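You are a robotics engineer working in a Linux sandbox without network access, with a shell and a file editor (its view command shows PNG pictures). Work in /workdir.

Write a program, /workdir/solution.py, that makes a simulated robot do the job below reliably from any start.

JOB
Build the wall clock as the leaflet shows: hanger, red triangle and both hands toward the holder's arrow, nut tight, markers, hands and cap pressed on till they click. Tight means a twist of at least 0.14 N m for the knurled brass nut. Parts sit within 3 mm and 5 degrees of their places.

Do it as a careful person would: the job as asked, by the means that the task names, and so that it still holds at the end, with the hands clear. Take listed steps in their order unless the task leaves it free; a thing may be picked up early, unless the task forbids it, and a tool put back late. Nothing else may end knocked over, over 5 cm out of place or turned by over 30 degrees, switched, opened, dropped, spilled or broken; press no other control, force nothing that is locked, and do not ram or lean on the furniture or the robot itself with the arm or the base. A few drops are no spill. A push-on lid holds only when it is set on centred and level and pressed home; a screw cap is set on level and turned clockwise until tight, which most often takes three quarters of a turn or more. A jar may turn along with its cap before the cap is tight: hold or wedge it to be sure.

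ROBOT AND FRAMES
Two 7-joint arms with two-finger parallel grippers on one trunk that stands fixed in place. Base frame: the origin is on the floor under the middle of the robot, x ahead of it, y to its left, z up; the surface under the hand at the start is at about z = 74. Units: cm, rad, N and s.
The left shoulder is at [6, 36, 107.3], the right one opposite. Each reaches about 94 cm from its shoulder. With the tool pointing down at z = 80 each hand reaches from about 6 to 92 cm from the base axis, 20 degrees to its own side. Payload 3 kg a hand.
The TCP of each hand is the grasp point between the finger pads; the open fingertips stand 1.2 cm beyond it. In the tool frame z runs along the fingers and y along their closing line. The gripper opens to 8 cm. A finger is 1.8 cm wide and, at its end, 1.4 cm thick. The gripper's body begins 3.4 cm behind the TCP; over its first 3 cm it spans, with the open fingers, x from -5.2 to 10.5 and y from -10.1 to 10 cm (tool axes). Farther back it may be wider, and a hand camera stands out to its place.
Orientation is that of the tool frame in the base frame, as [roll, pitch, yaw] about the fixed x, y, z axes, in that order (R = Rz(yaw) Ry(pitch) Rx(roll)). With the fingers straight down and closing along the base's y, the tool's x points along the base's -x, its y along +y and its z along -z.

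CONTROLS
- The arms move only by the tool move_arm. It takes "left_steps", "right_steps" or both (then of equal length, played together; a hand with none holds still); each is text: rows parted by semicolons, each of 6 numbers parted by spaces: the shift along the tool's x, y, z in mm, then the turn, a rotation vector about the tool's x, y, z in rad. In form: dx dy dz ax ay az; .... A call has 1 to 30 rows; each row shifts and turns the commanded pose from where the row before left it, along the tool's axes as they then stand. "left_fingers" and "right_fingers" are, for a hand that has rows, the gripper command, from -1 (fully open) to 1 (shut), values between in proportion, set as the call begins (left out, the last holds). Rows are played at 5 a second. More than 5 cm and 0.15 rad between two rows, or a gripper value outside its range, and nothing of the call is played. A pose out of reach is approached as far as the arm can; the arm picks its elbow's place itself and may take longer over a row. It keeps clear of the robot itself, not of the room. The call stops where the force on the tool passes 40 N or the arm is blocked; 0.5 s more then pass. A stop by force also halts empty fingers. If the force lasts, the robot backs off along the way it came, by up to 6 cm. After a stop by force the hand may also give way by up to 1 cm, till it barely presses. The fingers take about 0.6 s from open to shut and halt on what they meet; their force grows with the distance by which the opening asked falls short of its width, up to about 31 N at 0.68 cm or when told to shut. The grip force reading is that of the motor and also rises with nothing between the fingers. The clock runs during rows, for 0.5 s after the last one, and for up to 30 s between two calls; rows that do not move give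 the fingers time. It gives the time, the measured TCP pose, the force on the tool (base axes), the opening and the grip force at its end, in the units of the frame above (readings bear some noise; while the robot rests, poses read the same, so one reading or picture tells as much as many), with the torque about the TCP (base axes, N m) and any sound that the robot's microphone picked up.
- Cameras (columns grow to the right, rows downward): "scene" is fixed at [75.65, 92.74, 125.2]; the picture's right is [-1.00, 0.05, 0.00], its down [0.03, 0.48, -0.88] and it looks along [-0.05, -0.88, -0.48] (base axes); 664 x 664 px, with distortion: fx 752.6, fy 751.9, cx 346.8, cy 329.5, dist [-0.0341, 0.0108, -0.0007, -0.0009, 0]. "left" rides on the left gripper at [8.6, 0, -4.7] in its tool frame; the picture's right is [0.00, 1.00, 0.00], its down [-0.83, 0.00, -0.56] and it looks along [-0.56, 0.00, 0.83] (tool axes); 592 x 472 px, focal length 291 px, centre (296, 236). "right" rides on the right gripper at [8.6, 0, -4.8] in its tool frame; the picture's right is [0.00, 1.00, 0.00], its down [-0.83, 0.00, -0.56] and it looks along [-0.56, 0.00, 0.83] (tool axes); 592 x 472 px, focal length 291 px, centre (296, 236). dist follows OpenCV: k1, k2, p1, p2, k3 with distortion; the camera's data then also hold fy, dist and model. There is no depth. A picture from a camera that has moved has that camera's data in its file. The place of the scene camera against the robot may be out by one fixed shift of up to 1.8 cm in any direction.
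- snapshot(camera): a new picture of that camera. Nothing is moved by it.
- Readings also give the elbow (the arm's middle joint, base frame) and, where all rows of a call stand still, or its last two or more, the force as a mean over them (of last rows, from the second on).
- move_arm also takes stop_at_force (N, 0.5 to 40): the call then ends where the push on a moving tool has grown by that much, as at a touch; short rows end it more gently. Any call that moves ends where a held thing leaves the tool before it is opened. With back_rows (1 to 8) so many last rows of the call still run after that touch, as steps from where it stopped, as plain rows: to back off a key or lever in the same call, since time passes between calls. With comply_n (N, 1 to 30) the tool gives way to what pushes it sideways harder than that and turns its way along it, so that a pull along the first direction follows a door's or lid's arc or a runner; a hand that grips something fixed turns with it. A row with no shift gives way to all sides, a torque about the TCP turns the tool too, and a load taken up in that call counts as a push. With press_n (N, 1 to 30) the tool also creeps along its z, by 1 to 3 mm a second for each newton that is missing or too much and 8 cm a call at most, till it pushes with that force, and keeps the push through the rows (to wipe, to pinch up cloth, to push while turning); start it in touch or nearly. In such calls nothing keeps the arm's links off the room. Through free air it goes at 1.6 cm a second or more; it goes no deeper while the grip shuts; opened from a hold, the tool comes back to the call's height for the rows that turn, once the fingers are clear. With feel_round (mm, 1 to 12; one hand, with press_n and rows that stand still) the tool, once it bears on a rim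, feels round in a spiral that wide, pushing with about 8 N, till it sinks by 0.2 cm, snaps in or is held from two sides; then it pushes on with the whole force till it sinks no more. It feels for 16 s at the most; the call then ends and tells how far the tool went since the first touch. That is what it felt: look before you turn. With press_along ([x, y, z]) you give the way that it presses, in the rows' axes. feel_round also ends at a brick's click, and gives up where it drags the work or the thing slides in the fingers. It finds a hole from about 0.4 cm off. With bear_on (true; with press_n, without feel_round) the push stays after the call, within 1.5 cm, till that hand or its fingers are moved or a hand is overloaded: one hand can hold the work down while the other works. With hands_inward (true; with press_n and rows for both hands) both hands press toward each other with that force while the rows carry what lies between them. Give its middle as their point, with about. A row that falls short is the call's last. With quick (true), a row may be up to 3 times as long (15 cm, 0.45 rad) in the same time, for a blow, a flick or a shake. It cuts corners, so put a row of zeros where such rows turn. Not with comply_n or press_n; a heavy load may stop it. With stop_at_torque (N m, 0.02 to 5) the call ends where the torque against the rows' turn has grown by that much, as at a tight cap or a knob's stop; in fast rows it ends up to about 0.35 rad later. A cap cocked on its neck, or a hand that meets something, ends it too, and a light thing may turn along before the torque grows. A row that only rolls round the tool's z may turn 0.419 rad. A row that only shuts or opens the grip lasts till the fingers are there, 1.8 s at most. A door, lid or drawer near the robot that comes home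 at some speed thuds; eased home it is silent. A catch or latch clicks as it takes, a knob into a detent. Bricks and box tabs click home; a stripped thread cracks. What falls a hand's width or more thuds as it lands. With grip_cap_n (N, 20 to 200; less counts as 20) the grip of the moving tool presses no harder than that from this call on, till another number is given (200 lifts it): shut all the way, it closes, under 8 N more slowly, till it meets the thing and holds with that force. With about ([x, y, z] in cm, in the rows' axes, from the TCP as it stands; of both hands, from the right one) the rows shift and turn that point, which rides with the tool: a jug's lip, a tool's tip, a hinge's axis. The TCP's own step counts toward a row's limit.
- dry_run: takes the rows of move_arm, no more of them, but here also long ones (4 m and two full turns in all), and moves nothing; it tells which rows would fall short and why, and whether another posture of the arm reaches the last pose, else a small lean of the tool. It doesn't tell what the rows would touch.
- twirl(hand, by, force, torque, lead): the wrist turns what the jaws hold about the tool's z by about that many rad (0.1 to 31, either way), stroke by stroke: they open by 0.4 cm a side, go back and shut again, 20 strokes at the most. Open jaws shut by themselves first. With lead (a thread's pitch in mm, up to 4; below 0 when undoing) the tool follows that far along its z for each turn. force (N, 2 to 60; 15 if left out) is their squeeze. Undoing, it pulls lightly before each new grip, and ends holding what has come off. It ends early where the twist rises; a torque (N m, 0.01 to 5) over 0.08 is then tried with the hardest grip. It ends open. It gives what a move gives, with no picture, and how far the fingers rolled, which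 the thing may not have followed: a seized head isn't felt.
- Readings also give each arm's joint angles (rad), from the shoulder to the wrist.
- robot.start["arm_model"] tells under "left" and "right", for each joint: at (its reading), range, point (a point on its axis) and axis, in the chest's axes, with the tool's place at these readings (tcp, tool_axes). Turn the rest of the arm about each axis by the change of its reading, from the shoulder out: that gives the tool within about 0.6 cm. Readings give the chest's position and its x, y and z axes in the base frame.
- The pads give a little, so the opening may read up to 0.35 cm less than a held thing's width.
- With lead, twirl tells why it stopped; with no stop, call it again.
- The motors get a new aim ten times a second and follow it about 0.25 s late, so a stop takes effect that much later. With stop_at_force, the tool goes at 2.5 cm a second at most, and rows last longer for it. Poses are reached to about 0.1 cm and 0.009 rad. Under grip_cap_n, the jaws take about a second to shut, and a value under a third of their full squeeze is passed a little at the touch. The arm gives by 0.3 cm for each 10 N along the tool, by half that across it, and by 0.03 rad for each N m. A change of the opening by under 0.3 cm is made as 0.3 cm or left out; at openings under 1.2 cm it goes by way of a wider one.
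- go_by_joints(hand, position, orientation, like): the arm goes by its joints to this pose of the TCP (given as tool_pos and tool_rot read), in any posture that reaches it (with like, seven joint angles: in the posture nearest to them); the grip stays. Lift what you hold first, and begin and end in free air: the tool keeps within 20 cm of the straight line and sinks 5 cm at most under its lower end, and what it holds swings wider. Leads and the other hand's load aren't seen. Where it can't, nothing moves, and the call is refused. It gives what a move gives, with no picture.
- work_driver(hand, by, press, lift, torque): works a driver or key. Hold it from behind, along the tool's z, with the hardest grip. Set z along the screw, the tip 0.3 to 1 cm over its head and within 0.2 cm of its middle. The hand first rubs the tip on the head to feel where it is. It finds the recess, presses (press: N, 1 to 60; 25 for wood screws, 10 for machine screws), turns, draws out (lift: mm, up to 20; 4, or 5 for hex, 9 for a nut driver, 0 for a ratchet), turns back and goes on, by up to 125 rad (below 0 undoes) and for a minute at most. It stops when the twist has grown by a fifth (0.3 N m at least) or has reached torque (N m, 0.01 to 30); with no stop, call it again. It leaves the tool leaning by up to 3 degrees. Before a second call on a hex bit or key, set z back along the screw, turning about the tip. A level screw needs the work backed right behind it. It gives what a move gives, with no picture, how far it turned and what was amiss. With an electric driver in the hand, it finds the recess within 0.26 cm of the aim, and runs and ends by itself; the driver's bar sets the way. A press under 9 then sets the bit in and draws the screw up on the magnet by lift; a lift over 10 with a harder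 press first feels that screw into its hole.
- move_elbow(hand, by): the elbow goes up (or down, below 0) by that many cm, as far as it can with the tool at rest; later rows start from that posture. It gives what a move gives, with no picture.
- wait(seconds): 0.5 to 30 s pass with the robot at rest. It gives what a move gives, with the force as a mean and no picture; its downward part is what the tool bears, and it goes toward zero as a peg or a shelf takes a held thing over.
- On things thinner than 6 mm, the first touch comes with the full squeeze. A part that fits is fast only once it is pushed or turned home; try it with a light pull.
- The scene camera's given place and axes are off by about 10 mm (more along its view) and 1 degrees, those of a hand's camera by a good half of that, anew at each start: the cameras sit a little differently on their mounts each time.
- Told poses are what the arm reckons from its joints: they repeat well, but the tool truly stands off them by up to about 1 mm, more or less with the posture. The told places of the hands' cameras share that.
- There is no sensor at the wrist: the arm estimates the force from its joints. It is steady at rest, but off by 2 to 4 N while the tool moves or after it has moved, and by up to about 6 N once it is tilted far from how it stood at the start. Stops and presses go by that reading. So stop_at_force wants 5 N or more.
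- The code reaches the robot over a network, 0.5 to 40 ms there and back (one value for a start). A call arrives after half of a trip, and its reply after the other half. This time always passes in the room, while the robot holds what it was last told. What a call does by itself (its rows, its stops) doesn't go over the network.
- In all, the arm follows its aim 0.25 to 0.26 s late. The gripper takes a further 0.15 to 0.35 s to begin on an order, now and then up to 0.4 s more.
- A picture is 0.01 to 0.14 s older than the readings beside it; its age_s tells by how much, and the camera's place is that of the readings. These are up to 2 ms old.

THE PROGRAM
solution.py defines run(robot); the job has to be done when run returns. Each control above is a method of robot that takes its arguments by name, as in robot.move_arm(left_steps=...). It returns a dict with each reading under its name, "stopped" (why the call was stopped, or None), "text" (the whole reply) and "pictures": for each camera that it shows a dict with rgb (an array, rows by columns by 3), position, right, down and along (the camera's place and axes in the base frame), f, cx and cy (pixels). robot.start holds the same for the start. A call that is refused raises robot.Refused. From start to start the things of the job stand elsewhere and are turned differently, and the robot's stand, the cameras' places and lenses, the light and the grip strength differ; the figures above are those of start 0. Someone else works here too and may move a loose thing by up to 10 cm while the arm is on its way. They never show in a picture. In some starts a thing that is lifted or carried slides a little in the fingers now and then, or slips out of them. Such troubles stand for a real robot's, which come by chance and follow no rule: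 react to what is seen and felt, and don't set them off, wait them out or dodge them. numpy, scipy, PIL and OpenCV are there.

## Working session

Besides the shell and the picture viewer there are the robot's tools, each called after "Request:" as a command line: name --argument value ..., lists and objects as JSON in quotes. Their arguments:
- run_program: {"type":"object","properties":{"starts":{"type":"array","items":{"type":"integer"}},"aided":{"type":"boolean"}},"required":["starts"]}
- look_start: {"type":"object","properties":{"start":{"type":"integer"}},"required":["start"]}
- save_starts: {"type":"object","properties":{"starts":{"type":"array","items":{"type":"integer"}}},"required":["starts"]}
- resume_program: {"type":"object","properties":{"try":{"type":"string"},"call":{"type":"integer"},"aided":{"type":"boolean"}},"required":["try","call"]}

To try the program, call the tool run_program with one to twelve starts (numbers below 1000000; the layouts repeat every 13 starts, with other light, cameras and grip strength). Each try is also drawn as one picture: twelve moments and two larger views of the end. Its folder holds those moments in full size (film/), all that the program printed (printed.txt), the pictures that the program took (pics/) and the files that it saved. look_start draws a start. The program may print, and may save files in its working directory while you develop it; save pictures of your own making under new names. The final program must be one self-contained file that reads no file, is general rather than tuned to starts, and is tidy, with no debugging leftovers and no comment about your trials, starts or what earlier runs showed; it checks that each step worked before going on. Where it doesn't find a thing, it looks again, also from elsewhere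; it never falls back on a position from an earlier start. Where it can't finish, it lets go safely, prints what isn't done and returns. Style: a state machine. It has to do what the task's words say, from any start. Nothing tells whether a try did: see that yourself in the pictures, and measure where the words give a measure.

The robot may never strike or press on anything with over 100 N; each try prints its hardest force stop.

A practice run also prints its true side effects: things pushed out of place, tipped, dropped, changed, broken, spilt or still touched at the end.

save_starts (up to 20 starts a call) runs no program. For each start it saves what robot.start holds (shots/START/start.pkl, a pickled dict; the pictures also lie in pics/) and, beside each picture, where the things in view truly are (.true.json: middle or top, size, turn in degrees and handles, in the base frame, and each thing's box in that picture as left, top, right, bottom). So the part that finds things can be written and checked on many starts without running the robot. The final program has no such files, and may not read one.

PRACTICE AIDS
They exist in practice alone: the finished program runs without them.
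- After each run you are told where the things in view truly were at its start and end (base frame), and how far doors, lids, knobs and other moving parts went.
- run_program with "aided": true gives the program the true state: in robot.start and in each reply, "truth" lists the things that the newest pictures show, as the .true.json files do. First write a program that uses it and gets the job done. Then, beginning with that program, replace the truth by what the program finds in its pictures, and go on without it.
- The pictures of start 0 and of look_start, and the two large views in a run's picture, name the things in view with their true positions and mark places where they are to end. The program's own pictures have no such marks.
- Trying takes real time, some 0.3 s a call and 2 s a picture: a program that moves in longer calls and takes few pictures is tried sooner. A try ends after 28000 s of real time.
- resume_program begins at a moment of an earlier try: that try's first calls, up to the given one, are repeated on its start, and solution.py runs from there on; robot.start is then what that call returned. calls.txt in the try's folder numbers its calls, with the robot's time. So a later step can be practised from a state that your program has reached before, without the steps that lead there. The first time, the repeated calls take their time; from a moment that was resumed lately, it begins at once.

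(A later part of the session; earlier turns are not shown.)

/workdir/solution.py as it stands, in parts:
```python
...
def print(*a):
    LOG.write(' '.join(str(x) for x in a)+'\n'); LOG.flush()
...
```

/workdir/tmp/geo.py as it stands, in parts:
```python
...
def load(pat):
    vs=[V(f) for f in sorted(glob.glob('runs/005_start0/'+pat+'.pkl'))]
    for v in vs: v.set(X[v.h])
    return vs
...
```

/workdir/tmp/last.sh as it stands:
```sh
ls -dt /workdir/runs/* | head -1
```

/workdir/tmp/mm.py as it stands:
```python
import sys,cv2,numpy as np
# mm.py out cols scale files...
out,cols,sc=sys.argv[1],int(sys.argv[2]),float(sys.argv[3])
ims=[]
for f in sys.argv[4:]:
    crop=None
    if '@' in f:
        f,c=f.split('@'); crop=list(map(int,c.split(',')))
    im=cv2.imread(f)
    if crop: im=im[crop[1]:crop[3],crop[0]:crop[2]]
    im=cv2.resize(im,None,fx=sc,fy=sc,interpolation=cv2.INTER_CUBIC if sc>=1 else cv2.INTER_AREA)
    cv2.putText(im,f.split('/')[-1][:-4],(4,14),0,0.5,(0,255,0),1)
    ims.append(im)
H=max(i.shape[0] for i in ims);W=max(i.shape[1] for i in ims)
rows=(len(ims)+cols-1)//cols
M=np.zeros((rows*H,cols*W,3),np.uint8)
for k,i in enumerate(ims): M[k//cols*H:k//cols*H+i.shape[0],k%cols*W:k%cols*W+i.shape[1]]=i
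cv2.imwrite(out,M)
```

```bash
cd /workdir && d=$(sh tmp/last.sh); echo $d; sed 's/array//g; s/stops so far: 3, the hardest at 46 N//; s/\[2.97 0.   0.  \]//' $d/log.txt | cut -c1-420;  python3 tmp/mm.py tmp/a.png 5 1.1 $(for k in hour minute cap; do for n in 0 2 4 6 7; do echo $d/$k$n.png@146,200,446,472; done; done)
```

```text
/workdir/runs/018_start0
l go [ 60  42 100] [3.14 0.   0.  ] err [ 0.08  0.12 -0.12] 0.0068 str 47.5 None F [0.7, 0.4, 1.9] op 0.0 22.1 t 681.9 
r go [76.55 -5.14 88.36] [-0.79  0.35  0.  ] err [-0.008  0.038  0.008] 0.0044 str 66.0 None F [-0.1, -0.3, -0.7] op 2.76 0.0 t 684.8 
r go [77.96 -6.55 79.36] [-0.79  0.35  0.  ] err [-0.002  0.012 -0.002] 0.0039 str 67.2 None F [0.0, 0.0, -0.4] op 2.76 0.1 t 686.3 
   truth [('short hour hand', [77.9, -8.4, 75.2], [1.4, 5.1, 0.8], 178.0, 0, [74.8, 75.6])]
r go [77.96 -6.55 76.36] [-0.79  0.35  0.  ] err [-0.042 -0.078  0.048] 0.0039 str 67.7 None F [0.4, -1.7, 0.9] op 2.76 0.0 t 687.8 
r go [77.96 -6.55 76.36] [-0.79  0.35  0.  ] err [-0.042 -0.078  0.048] 0.0039 str 67.7 None F [0.4, -1.8, 0.9] op 1.29 31.4 t 690.2 
r go [76.55 -5.14 86.36] [-0.79  0.35  0.  ] err [ 0.002 -0.092  0.008] 0.0039 str 66.0 None F [1.2, -1.5, -1.3] op 1.29 31.2 t 691.9 
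   truth [('short hour hand', [76.5, -7.0, 85.2], [1.4, 5.1, 0.8], 178.0, 0, [84.8, 85.6])]
r go [72.97 15.   85.56] [0.82 0.35 0.  ] err [ 0.038 -0.152 -0.012] 0.0045 str 69.1 None F [1.0, -0.4, 0.8] op 1.29 31.3 t 695.1 
r go [72.97 15.   83.66] [0.82 0.35 0.  ] err [ 0.028 -0.062 -0.032] 0.0062 str 69.3 None F [1.1, -0.3, 0.0] op 1.29 30.8 t 696.2 
   truth [('clock movement', [74.2, 15.0, 78.3], [5.6, 8.0, 6.7], -91.0, 0, [74.9, 81.6]), ('short hour hand', [74.8, 15.0, 82.5], [1.4, 5.1, 0.8], -90.0, 0, [82.1, 82.9])]
r go [72.97 15.   81.96] [0.82 0.35 0.  ] err [-0.032 -0.052  0.028] 0.0062 str 69.5 None F [2.1, -1.1, 0.5] op 1.29 30.7 t 698.3 
r go [72.97 15.   81.96] [0.82 0.35 0.  ] err [ 0.098  0.098 -0.902] 0.0069 str 69.5 stopped in row 3 (right hand): it sank and bears again, or is held from two sides; the commanded pose is now the measured one F [1.6, -3.0, 1.7] op 1.29 30.7 t 705.2 the right tool went since the first touch: [0.06, 0.13, 0.01] |  | stopped in row 3 (right hand): it sank and bears again, or is held from two sides; the commanded pose 
   truth [('clock movement', [74.2, 15.1, 78.3], [5.6, 8.0, 6.7], -90.0, 0, [74.9, 81.6]), ('short hour hand', [74.9, 15.1, 79.9], [1.4, 5.1, 0.8], -90.0, 1, [79.5, 80.3])]
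r go [73.07 15.1  81.06] [0.82 0.35 0.  ] err [ 0.05 -0.01 -0.19] 0.0031 str 69.8 None F [-8.5, -9.9, 21.1] op 1.29 31.1 t 707.9 heard: snap | 
   truth [('clock movement', [74.3, 15.1, 78.3], [5.6, 8.0, 6.7], -90.0, 0, [74.9, 81.6]), ('short hour hand', [74.9, 15.1, 79.8], [1.4, 5.1, 0.8], -90.0, 0, [79.3, 80.2])]
r go [73.12 15.09 80.87] [0.81 0.35 0.  ] err [ 0.03  0.1  -0.32] 0.0082 str 69.8 None F [-3.0, -4.4, 12.7] op 2.79 0.0 t 710.9 
r go [73.12 15.09 86.87] [0.81 0.35 0.  ] err [-0.07  0.01 -1.21] 0.0034 str 69.2 None F [1.0, -0.9, -1.3] op 2.79 0.0 t 712.0 
   truth [('clock movement', [74.3, 15.1, 78.3], [5.6, 8.0, 6.7], -90.0, 0, [74.9, 81.6]), ('short hour hand', [74.9, 15.1, 79.8], [1.4, 5.1, 0.8], -90.0, 0, [79.4, 80.2])]
r go [ 76.29 -16.14  88.36] [-0.79  0.35  0.  ] err [-0.018  0.038 -1.072] 0.0046 str 61.1 None F [0.3, 0.1, -1.4] op 2.79 0.0 t 715.2 
r go [ 77.7  -17.55  79.36] [-0.79  0.35  0.  ] err [-0.002  0.042 -1.112] 0.0054 str 62.7 None F [-1.2, -1.3, 0.1] op 2.79 0.1 t 716.7 
   truth [('long minute hand', [77.6, -20.4, 75.2], [1.4, 7.1, 0.8], 178.0, 0, [74.8, 75.6])]
r go [ 77.7  -17.55  76.36] [-0.79  0.35  0.  ] err [ 0.078  0.162 -0.142] 0.0020 str 63.3 None F [-4.0, -3.8, 15.6] op 2.82 1.2 t 718.2 
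r go [ 77.7  -17.55  76.36] [-0.79  0.35  0.  ] err [ 0.168  0.182 -0.142] 0.0059 str 63.3 None F [-1.8, -2.2, 14.5] op 1.29 31.2 t 720.5 
r go [ 76.29 -16.14  86.36] [-0.79  0.35  0.  ] err [-0.008  0.008 -1.132] 0.0026 str 61.2 None F [0.2, -0.8, -1.8] op 1.29 30.4 t 722.3 
   truth []
r go [72.97 15.   85.56] [0.82 0.35 0.  ] err [ 0.048 -0.072 -1.102] 0.0038 str 69.1 None F [1.9, -1.7, -0.3] op 1.29 31.1 t 725.4 
r go [72.97 15.   83.66] [0.82 0.35 0.  ] err [-0.092  0.088 -0.602] 0.0034 str 69.3 stopped in row 3 (right hand): the force on the tool passed its limit at 40 N (the readings are from after the stop); the commanded pose is now the measured one F [1.1, -1.8, 1.6] op 1.29 31.0 t 726.4 stops so far: 4, the hardest at 46 N | stopped in row 3 (right hand): the force on the tool passed its limit at 40 N (the readings are
   truth [('clock movement', [74.3, 15.1, 78.3], [5.6, 8.0, 6.7], -90.0, 0, [74.9, 81.6]), ('long minute hand', [75.7, 15.1, 82.0], [1.4, 7.1, 0.8], -90.0, 1, [81.6, 82.5])]
r go [72.97 15.   83.46] [0.82 0.35 0.  ] err [ 0.018 -0.082 -0.022] 0.0050 str 69.3 None F [0.5, -0.9, -1.6] op 1.29 31.4 t 727.7 stops so far: 4, the hardest at 46 N
r go [72.97 15.   83.46] [0.82 0.35 0.  ] err [-0.042 -0.232 -1.662] 0.0161 str 69.3 stopped in row 3 (right hand): it sank and bears again, or is held from two sides; the commanded pose is now the measured one F [1.7, 2.2, 0.3] op 1.29 31.1 t 734.4 the right tool went since the first touch: [-0.05, -0.25, 0.01] | stops so far: 4, the hardest at 46 N | stopped in row 3 (right hand): it sank and bears again, or is hel
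   truth [('clock movement', [74.2, 14.9, 78.3], [5.6, 8.0, 6.7], -90.0, 0, [74.9, 81.6]), ('long minute hand', [75.8, 14.9, 80.8], [1.4, 7.1, 0.8], -90.0, 0, [80.4, 81.2])]
r go [72.93 14.77 81.8 ] [0.83 0.36 0.  ] err [ 0.09  0.08 -0.14] 0.0051 str 69.2 None F [-3.5, -2.6, 19.5] op 1.29 31.2 t 737.1 heard: snap | stops so far: 4, the hardest at 46 N
   truth [('clock movement', [74.2, 14.9, 78.3], [5.6, 8.0, 6.7], -90.0, 0, [74.9, 81.6]), ('long minute hand', [75.9, 14.9, 80.7], [1.4, 7.1, 0.8], -90.0, 0, [80.2, 81.1])]
r go [73.02 14.85 81.66] [0.83 0.37 0.  ] err [ 0.05 -0.11 -0.5 ] 0.0080 str 69.2 None F [-1.6, -2.6, 13.3] op 2.79 0.0 t 739.9 stops so far: 4, the hardest at 46 N
r go [73.02 14.85 87.66] [0.83 0.37 0.  ] err [-0.02 -0.11 -1.41] 0.0082 str 68.7 None F [0.7, 0.4, -1.9] op 2.79 0.1 t 741.0 stops so far: 4, the hardest at 46 N
   truth [('clock movement', [74.3, 14.9, 78.3], [5.6, 8.0, 6.7], -90.0, 0, [74.9, 81.6]), ('long minute hand', [75.9, 15.0, 80.7], [1.4, 7.1, 0.8], -90.0, 0, [80.2, 81.1])]
r go [ 80.9  -25.7   88.36] [0.   0.35 0.  ] err [-0.033  0.04  -1.172] 0.0047 str 60.4 None F [0.3, -0.4, -0.1] op 2.79 0.0 t 744.3 stops so far: 4, the hardest at 46 N
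r go [ 82.9  -25.7   79.36] [0.   0.35 0.  ] err [-0.013 -0.11  -1.182] 0.0047 str 63.3 None F [0.4, 0.2, 0.4] op 2.79 0.1 t 746.6 stops so far: 4, the hardest at 46 N
   truth [('black center cap', [83.6, -25.1, 75.3], [1.3, 1.3, 1.1], -91.0, 0, [74.8, 75.9])]
r go [ 82.9  -25.7   76.36] [0.   0.35 0.  ] err [ 0.137 -0.14  -0.162] 0.0082 str 63.9 None F [-2.9, -1.6, 14.5] op 2.76 0.1 t 748.1 stops so far: 4, the hardest at 46 N
r go [ 82.9  -25.7   76.36] [0.   0.35 0.  ] err [ 0.167 -0.13  -0.162] 0.0082 str 63.9 None F [-1.1, -1.3, 13.9] op 1.2 30.9 t 750.5 stops so far: 4, the hardest at 46 N
r go [ 80.9  -25.7   86.36] [0.   0.35 0.  ] err [-0.013 -0.2   -1.172] 0.0021 str 60.5 None F [0.0, -0.5, -0.6] op 1.2 31.5 t 752.2 stops so far: 4, the hardest at 46 N
   truth [('black center cap', [81.6, -25.9, 84.3], [1.3, 1.3, 1.1], -94.0, 1, [83.8, 84.9])]
r go [72.97 15.   85.56] [0.65 0.35 0.  ] err [-0.112 -0.152 -1.342] 0.0025 str 69.0 None F [0.3, -0.8, -0.8] op 1.2 30.5 t 755.7 stops so far: 4, the hardest at 46 N
r go [72.97 15.   83.66] [0.65 0.35 0.  ] err [-0.002 -0.052 -0.852] 0.0052 str 69.2 None F [2.5, -0.4, 7.2] op 1.2 31.3 t 756.8 stops so far: 4, the hardest at 46 N
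   truth [('clock movement', [74.3, 14.9, 78.3], [5.6, 8.0, 6.7], -90.0, 0, [74.9, 81.6]), ('black center cap', [73.5, 15.4, 82.0], [1.3, 1.3, 1.1], -58.0, 12, [81.3, 82.7])]
r go [72.97 15.   83.46] [0.65 0.35 0.  ] err [ 0.018 -0.022 -0.672] 0.0069 str 69.2 None F [2.3, -0.4, 9.3] op 1.2 31.2 t 757.9 stops so far: 4, the hardest at 46 N
r go [72.97 15.   83.46] [0.65 0.35 0.  ] err [ 0.698  0.318 -1.252] 0.0087 str 69.2 stopped in row 3 (right hand): it sank and bears again, or is held from two sides; the commanded pose is now the measured one F [1.6, 0.2, 1.5] op 1.2 30.8 t 769.1 the right tool went since the first touch: [0.67, 0.36, -0.58] | stops so far: 4, the hardest at 46 N | stopped in row 3 (right hand): it sank and bears again, or is held 
   truth [('clock movement', [74.3, 14.9, 78.3], [5.6, 8.0, 6.7], -90.0, 0, [74.9, 81.6]), ('black center cap', [74.2, 15.8, 81.4], [1.3, 1.3, 1.1], -58.0, 20, [80.6, 82.2])]
r go [73.67 15.32 82.21] [0.64 0.34 0.  ] err [ 0.12  0.11 -0.41] 0.0080 str 70.2 None F [-3.7, -2.8, 19.9] op 1.2 30.3 t 771.9 stops so far: 4, the hardest at 46 N
   truth [('clock movement', [74.2, 14.9, 78.3], [5.6, 8.0, 6.7], -90.0, 0, [74.9, 81.6]), ('black center cap', [74.3, 15.9, 81.0], [1.3, 1.3, 1.1], -58.0, 20, [80.2, 81.7])]
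r go [73.79 15.43 81.8 ] [0.64 0.35 0.  ] err [ 0.03 -0.15 -0.48] 0.0044 str 70.3 None F [-1.0, -0.8, 11.7] op 2.82 0.1 t 774.2 stops so far: 4, the hardest at 46 N
r go [73.79 15.43 87.8 ] [0.64 0.35 0.  ] err [-0.1  -0.15 -1.37] 0.0072 str 69.8 None F [1.8, 0.5, -0.5] op 2.79 0.0 t 775.4 stops so far: 4, the hardest at 46 N
   truth [('clock movement', [74.3, 14.9, 78.3], [5.6, 8.0, 6.7], -90.0, 0, [74.9, 81.6]), ('black center cap', [74.9, 17.4, 78.8], [1.3, 1.3, 1.1], -3.0, 180, [78.3, 79.4])]
```

View /workdir/tmp/a.png

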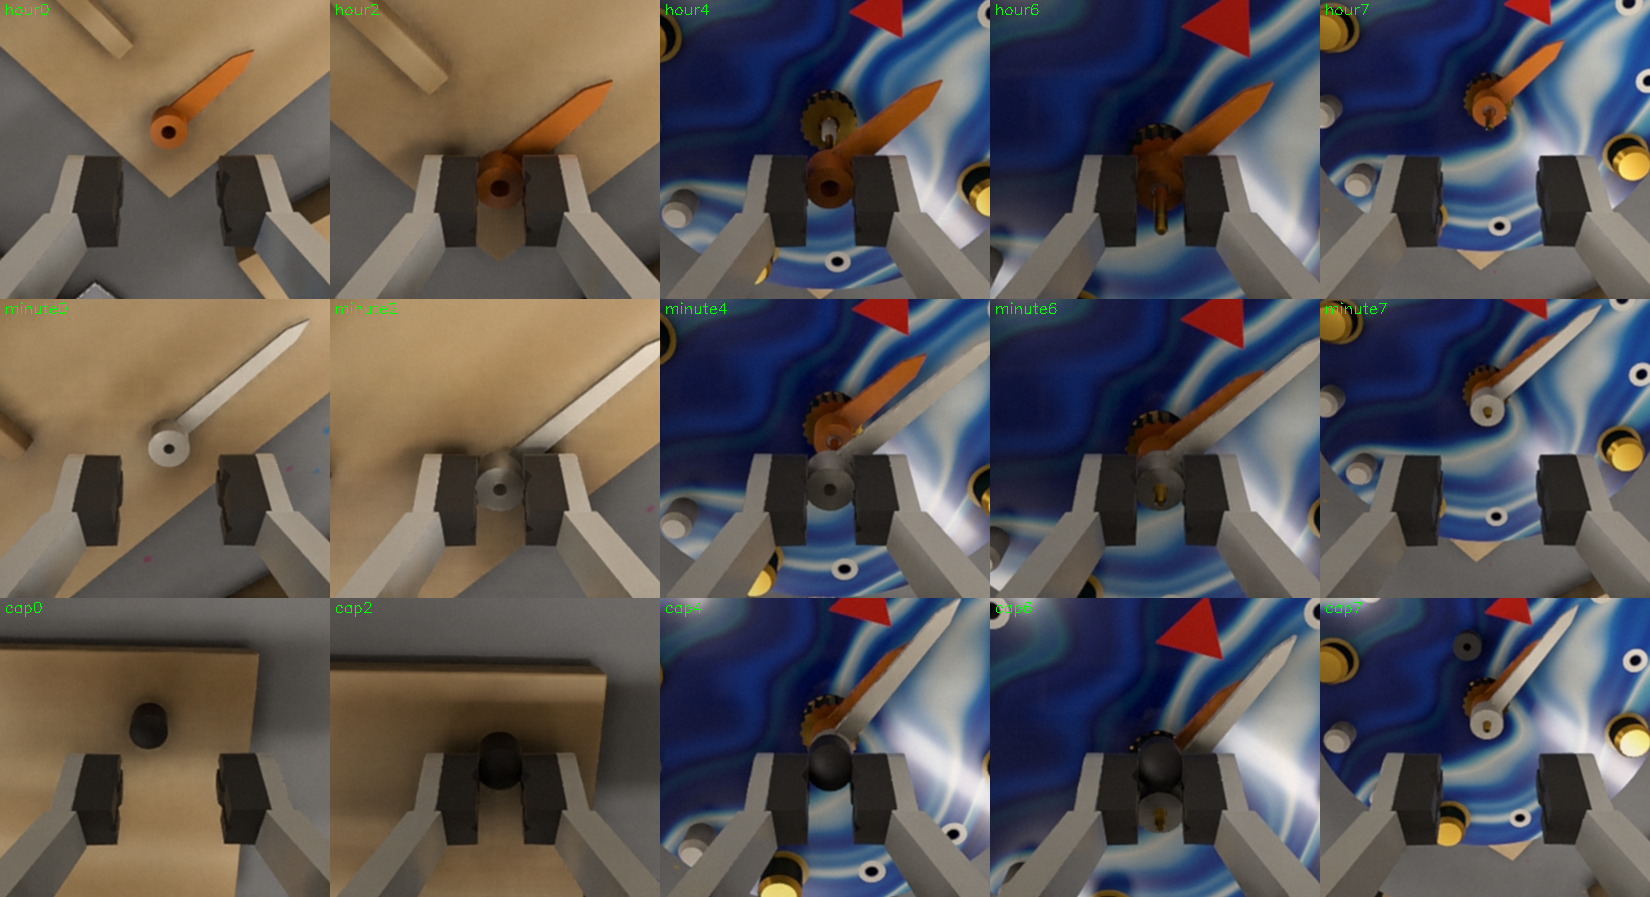

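```bash
cd /workdir && sed -n '/^def run/,$p' runs/006_start1/solution.py; cat runs/006_start1/log.txt | cut -c1-160 | head -30; python3 - <<'E'
import pickle,glob,numpy as np
for s in (0,1,5,9):
    d=pickle.load(open(f'shots/{s}/start.pkl','rb')); print(s,d['left_tool_pos'],d['right_tool_pos'],d['left_tool_rot'],d['chest position'])
print(d.keys()); print(d['arm_model']['left'])
seen=set()
for f in glob.glob('runs/01*/*.pkl'):
    for t in pickle.load(open(f,'rb')).get('truth',[]):
        if t['name'] not in seen: seen.add(t['name']); print(t)
E
```

```text
def run(robot):
    b=Bot(robot); pi=np.pi
    H=[73.5,15,75]
    for h,sg in (('left',1),('right',-1)):
        a0=az(h,H); k=0
        V=[(pi,28,0,0,0),(pi,22,-.2,0,0),(2.4,24,0,0.2,0),(1.6,25,0.1,-0.2*sg,0),(1.6,22,0.5,0,0),(.8,22,.3,0,0),(0,28,0.1,0,0),(0,20,0.4,0,0),(0,24,0.8,0,-0.2),(-.3,22,0.35,0.3,0)]
        if h=='right': V=[(pi,28,-.2,0,0),(pi,25,-.35,0,0),(2.4,26,-.2,0.2,0),(1.6,25,0.1,0.3,0),(.8,22,.4,0.2,0),(0,28,0.4,0,0),(0,20,0.4,0,0),(0,24,0.8,0,-0.2),(-.3,22,0.45,-0.3,0)]
        for (da,d,lean,roll,off) in V:
            b.look(h,H,d,a0+sg*da,lean,roll,'%s_h%02d'%(h,k),off); k+=1
        for k,f in enumerate((-0.5,0,0.4,0.7)):
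            b.go(h,b.cmd[h][0],roll=b.ang[h][2],fingers=f,hold=7); b.shot(h,'%s_f%d'%(h,k))
        if h=='left': b.go(h,[55,45,105],0.5,0)
0 [64.17, 24.74, 108.24] [53.51, -22.77, 103.91] [3.141, 0.0, -3.14] [0.0, 0.0, 107.31]
1 [51.63, 22.34, 105.28] [57.05, -33.92, 104.13] [-3.141, 0.0, -3.141] [-0.0, -0.01, 107.29]
5 [50.4, 20.8, 102.54] [56.2, -27.28, 102.9] [-3.142, -0.002, 3.14] [0.01, -0.0, 107.3]
9 [63.9, 28.09, 105.21] [59.97, -25.34, 99.56] [3.142, 0.0, -3.141] [0.0, 0.01, 107.29]
dict_keys(['stopped', 'text', 't', 'left_tool_pos', 'left_tool_rot', 'left_wrist_force', 'left_wrist_torque', 'left_opening', 'left_grasp_force', 'left_joint angles', 'left_elbow', 'right_tool_pos', 'right_tool_rot', 'right_wrist_force', 'right_wrist_torque', 'right_opening', 'right_grasp_force', 'right_joint angles', 'right_elbow', 'chest position', 'chest axes', 'pictures', 'arm_model'])
{'at': [0.05603, 0.12654, 0.08273, 1.95826, -0.01274, 1.05802, 0.14504], 'range': [[-2.86234, 2.86234], [-1.72788, 1.72788], [-2.86234, 2.86234], [0.10472, 3.03687], [-2.86234, 2.86234], [-0.57596, 3.12414], [-3.64774, 2.07694]], 'point': [[6.0, 36.0, 0.0], [6.0, 36.0, 0.0], [9.98, 35.78, 31.35], [18.09, 34.64, 30.31], [55.21, 29.35, 18.63], [55.21, 29.35, 18.63], [63.92, 28.1, 7.92]], 'axis': [[0.0, 0.0, -1.0], [0.056, 0.9984, 0.0], [-0.1261, 0.0071, -0.992], [0.1377, 0.9904, -0.0104], [-0.862, 0.125, 0.4913], [0.1439, 0.9896, 0.0007], [0.0006, -0.0008, 1.0]], 'slides': [False, False, False, False, False, False, False], 'tcp': [63.91, 28.1, -2.08], 'tool_axes': [[-1.0, -0.0006, 0.0006], [-0.0006, 1.0, 0.0008], [-0.0006, 0.0008, -1.0]]}
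{'name': 'clock movement', 'centre': [74.2, 15.0, 78.3], 'size': [5.6, 8.0, 6.7], 'yaw': -92.0, 'tilt': 0, 'foot_top_z': [74.9, 81.6]}
{'name': 'blue resin dial', 'centre': [73.0, 15.0, 77.8], 'size': [19.0, 19.0, 1.0], 'yaw': -70.0, 'tilt': 0, 'foot_top_z': [77.3, 78.3]}
{'name': 'steel washer', 'centre': [73.0, 15.1, 78.4], 'size': [2.1, 2.1, 0.2], 'yaw': -174.0, 'tilt': 0, 'foot_top_z': [78.3, 78.5]}
{'name': 'knurled brass nut', 'centre': [73.0, 15.0, 78.9], 'size': [2.2, 2.2, 0.8], 'yaw': -82.0, 'tilt': 0, 'foot_top_z': [78.5, 79.3]}
{'name': 'large gold marker', 'centre': [64.7, -4.8, 75.6], 'size': [1.9, 1.9, 1.8], 'yaw': -100.0, 'tilt': 0, 'foot_top_z': [74.7, 76.4]}
{'name': 'small white marker', 'centre': [63.1, -13.1, 75.6], 'size': [1.3, 1.3, 1.8], 'yaw': -100.0, 'tilt': 0, 'foot_top_z': [74.7, 76.4]}
{'name': 'short hour hand', 'centre': [77.9, -8.4, 75.2], 'size': [1.4, 5.1, 0.8], 'yaw': 178.0, 'tilt': 0, 'foot_top_z': [74.8, 75.6]}
{'name': 'long minute hand', 'centre': [77.6, -20.4, 75.2], 'size': [1.4, 7.1, 0.8], 'yaw': 178.0, 'tilt': 0, 'foot_top_z': [74.8, 75.6]}
{'name': 'black center cap', 'centre': [82.9, -25.7, 75.3], 'size': [1.3, 1.3, 1.1], 'yaw': -92.0, 'tilt': 0, 'foot_top_z': [74.8, 75.9]}
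{'name': 'parts board', 'centre': [80.5, -16.6, 74.8], 'size': [25.0, 11.0, 1.6], 'yaw': -92.0, 'tilt': 0, 'foot_top_z': [74.0, 75.6]}
{'name': 'marker block', 'centre': [64.9, -15.6, 74.7], 'size': [25.0, 8.4, 1.4], 'yaw': -100.0, 'tilt': 0, 'foot_top_z': [74.0, 75.4]}
{'name': 'dial stand', 'centre': [63.3, 42.1, 77.0], 'size': [8.4, 8.4, 6.0], 'yaw': -74.0, 'tilt': 0, 'foot_top_z': [74.0, 80.0]}
{'name': 'leaflet', 'centre': [103.9, 2.3, 87.3], 'size': [42.0, 19.3, 26.5], 'yaw': -109.0, 'tilt': 0, 'foot_top_z': [74.0, 100.5]}
{'name': 'red rubber spacer', 'centre': [73.1, 15.1, 77.1], 'size': [2.8, 2.8, 0.4], 'yaw': -53.0, 'tilt': 0, 'foot_top_z': [76.9, 77.3]}cat: runs/006_start1/log.txt: No such file or directory
```

```bash
cd /workdir; ls; ls tmp runs; cat tmp/base1.py
```

```text
pics
runs
shots
solution.py
start0
tmp
runs:
002_start0
003_start8
004_start8
005_start0
006_start1
006_start11
006_start2
006_start3
006_start4
007_start10
008_start0
009_start0
010_start0
011_start0
012_start0
013_start0
014_start0
015_start0
016_start0
017_start0
018_start0

tmp:
a.png
b.png
base0.py
base1.py
cal0.pkl
cal0.py
cal1.pkl
cal1.py
g1.py
g2.py
geo.py
last.sh
m0.png
m1.png
mm.py
mont.py
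top.py
vis0.py
import numpy as np, cv2, pickle, time
from scipy.spatial.transform import Rotation as Rot
np.set_printoptions(precision=3,suppress=True,linewidth=160)
def rpy(r): return Rot.from_euler('xyz', r).as_matrix()
def rv(*v): return Rot.from_rotvec(v).as_matrix()
def att(a,lean=0.,roll=0.):
    return rv(0,0,a)@np.diag([1.,-1,-1])@rv(0,lean,0)@rv(roll,0,0)
SH={'left':np.array([6,36,107.3]),'right':np.array([6,-36,107.3])}
def az(h,p): return np.arctan2(p[1]-SH[h][1],p[0]-SH[h][0])
def stretch(h,p,R):
    d=SH[h]-(np.array(p)-20.7*R[:,2]); hh=d@R[:,2]; rho=np.sqrt(d@d-hh*hh)
    return np.hypot(rho-8.8,hh)
LOG=open('log.txt','w')
def print(*a):
    LOG.write(' '.join(str(x) for x in a)+'\n'); LOG.flush()
class Bot:
    def __init__(s, robot):
        s.r=robot; s.last=robot.start; s.cmd={}; s.ang={}
        for h in SH:
            s.cmd[h]=s.pose(h); s.sync(h,True)
    def sync(s,h,first=False):
        p,R=s.pose(h); s.cmd[h]=(p,R)
        a=np.arctan2(R[0,1],-R[1,1]); lean=np.arctan2(R[2,0],-R[2,2]); roll=-np.arcsin(R[2,1])
        q7=s.last[h+'_joint angles'][6]
        ref=az(h,p)+(np.pi+q7 if h=='left' else -np.pi-q7)
        a+=2*np.pi*np.round((ref-a)/2/np.pi)
        s.ang[h]=np.array([a,lean,roll])
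    def pose(s,h):
        return np.array(s.last[h+'_tool_pos'],float), rpy(s.last[h+'_tool_rot'])
    def rows(s,h,p,ang,n=None,step=4.5):
        p0,R0=s.cmd[h]; a0=s.ang[h]; p=np.array(p,float); ang=np.array(ang,float)
        if n is None: n=max(1,int(np.ceil(max(np.linalg.norm(p-p0)/step,np.linalg.norm(ang-a0)/0.13))))
        out=[];Rc=R0
        for i in range(1,n+1):
            Rn=att(*(a0+(ang-a0)*i/n))
            out.append(list(Rc.T@(p-p0)/n*10)+list(Rot.from_matrix(Rc.T@Rn).as_rotvec())); Rc=Rn
        s.cmd[h]=(p,Rc); s.ang[h]=ang
        return out
    def txt(s,rows): return '; '.join(' '.join('%.5f'%v for v in r) for r in rows)
    def call(s,name,**k):
        s.last=getattr(s.r,name)(**k); return s.last
    def extra(s):
        return ' | '.join(l for l in s.last['text'].split('\n') if not l.startswith(('left_','right_','chest','t:','left joints','right joints')))
    def go(s,h,p,a=None,lean=None,roll=0.,fingers=None,step=4.5,hold=0,**k):
        ang=[s.ang[h][0] if a is None else a,s.ang[h][1] if lean is None else lean,roll]
        rows=s.rows(h,p,ang,step=step)+[[0]*6]*hold; R=s.cmd[h][1]
        while rows:
            A={h+'_steps':s.txt(rows[:30])}; rows=rows[30:]
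            if fingers is not None: A[h+'_fingers']=fingers
            s.call('move_arm',**A,**k)
            if s.last['stopped']: break
        p1,R1=s.pose(h); e=np.linalg.norm(Rot.from_matrix(R1.T@R).as_rotvec())
        print(h[0],'go',np.round(p,2),np.round(ang,2),'err',p1-p,'%.4f'%e,'str %.1f'%stretch(h,p,R),s.last['stopped'],'F',s.last[h+'_wrist_force'],'op',s.last[h+'_opening'],s.last[h+'_grasp_force'],'t',s.last['t'],s.extra())
        if s.last['stopped'] or 'press_n' in k: s.sync(h)
    def shot(s,cam,name):
        r=s.r.snapshot(camera=cam)
        pic=r['pictures'][cam]
        d={k:v for k,v in r.items() if k!='pictures'}; d['pic']=pic; d['cam']=cam; d['last']={k:v for k,v in s.last.items() if k!='pictures'}
        pickle.dump(d,open(name+'.pkl','wb')); cv2.imwrite(name+'.png',pic['rgb'][:,:,::-1])
        return r
    def look(s,h,target,dist,a,lean=0.,roll=0.,name=None,off=0.,**k):
        R=att(a,lean,roll)
        cam=np.array([8.6,0,-4.7]); al=rv(0,off,0)@np.array([-.56,0,.83])
        s.go(h,np.array(target)-R@(cam+al*dist),a,lean,roll,hold=2,**k)
        if name: return s.shot(h,name)

    def both(s,dl,dr,n=None,step=1.5,hold=0,**k):
        n=n or int(np.ceil(max(np.linalg.norm(dl),np.linalg.norm(dr),.01)/step))
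        A={h+'_steps':s.txt(s.rows(h,s.cmd[h][0]+d,s.ang[h],n=n)+[[0]*6]*hold) for h,d in (('left',dl),('right',dr))}
        s.call('move_arm',**A,**k); L=s.last
        print('both',L['stopped'],*[(h[0],s.pose(h)[0]-s.cmd[h][0],L[h+'_wrist_force']) for h in SH],'t',L['t'],s.extra())
        if L['stopped'] or 'press_n' in k:
            for h in SH: s.sync(h)
    def truth(s,name,what):
        r=s.shot('scene',name); T=[t for t in r['truth'] if what in t['name']]
        print('   truth',[(t['centre'],t['yaw'],t['tilt'],t['foot_top_z']) for t in T]); return T

def U(a): return np.array([np.cos(a),np.sin(a),0])
Z=np.array([0,0,1.])
def fo(w): return 1-w/4.
def cradle(C,ua,zr,gap=0.,ll=.45,lr=.7,ol=6.,orr=3.,up=1.0):
    out={}
    for h,s,l,o in (('left',1,ll,ol),('right',-1,lr,orr)):
        a=ua+np.pi if s>0 else ua
        R=att(a,l); c=np.array([C[0],C[1],zr])+s*U(ua)*(np.sqrt(9.5**2-(o/2)**2)+gap)
        out[h]=(c-R@np.array([.88,0,1.2-up]),np.array([a,l,0]))
    return out
def path(b,Ps,hold=0,**k):
    rows={h:sum([b.rows(h,*P[h],n=1) for P in Ps],[])+[[0]*6]*hold for h in SH}
    for i in range(0,len(rows['left']),30):
        b.call('move_arm',**{h+'_steps':b.txt(rows[h][i:i+30]) for h in SH},**k)
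    L=b.last
    print('path',L['stopped'],*[(h[0],b.pose(h)[0]-b.cmd[h][0],Rot.from_matrix(b.cmd[h][1].T@b.pose(h)[1]).as_rotvec(),L[h+'_wrist_force']) for h in SH],'t',L['t'],b.extra())
def two(b,P,step=1.5,hold=0,**k):
    n=max(1,int(np.ceil(max(max(np.linalg.norm(P[h][0]-b.cmd[h][0])/step,np.linalg.norm(P[h][1]-b.ang[h])/.06) for h in P))))
    path(b,[{h:(b.cmd[h][0]+(P[h][0]-b.cmd[h][0])*i/n,b.ang[h]+(P[h][1]-b.ang[h])*i/n) for h in P} for i in range(1,n+1)],hold,**k)
def resumed(robot):
    b=Bot.__new__(Bot); b.r=robot; b.cmd={}; b.ang={}
    b.call('wait',seconds=.5)
    for h in SH: b.sync(h)
    return b
def tr(b,cam,name,*what):
    r=b.shot(cam,name); T=[t for t in r['truth'] if any(w in t['name'] for w in what)]
    print('   truth',[(t['name'],t['centre'],t['size'],t['yaw'],t['tilt'],t['foot_top_z']) for t in T]); return T
```

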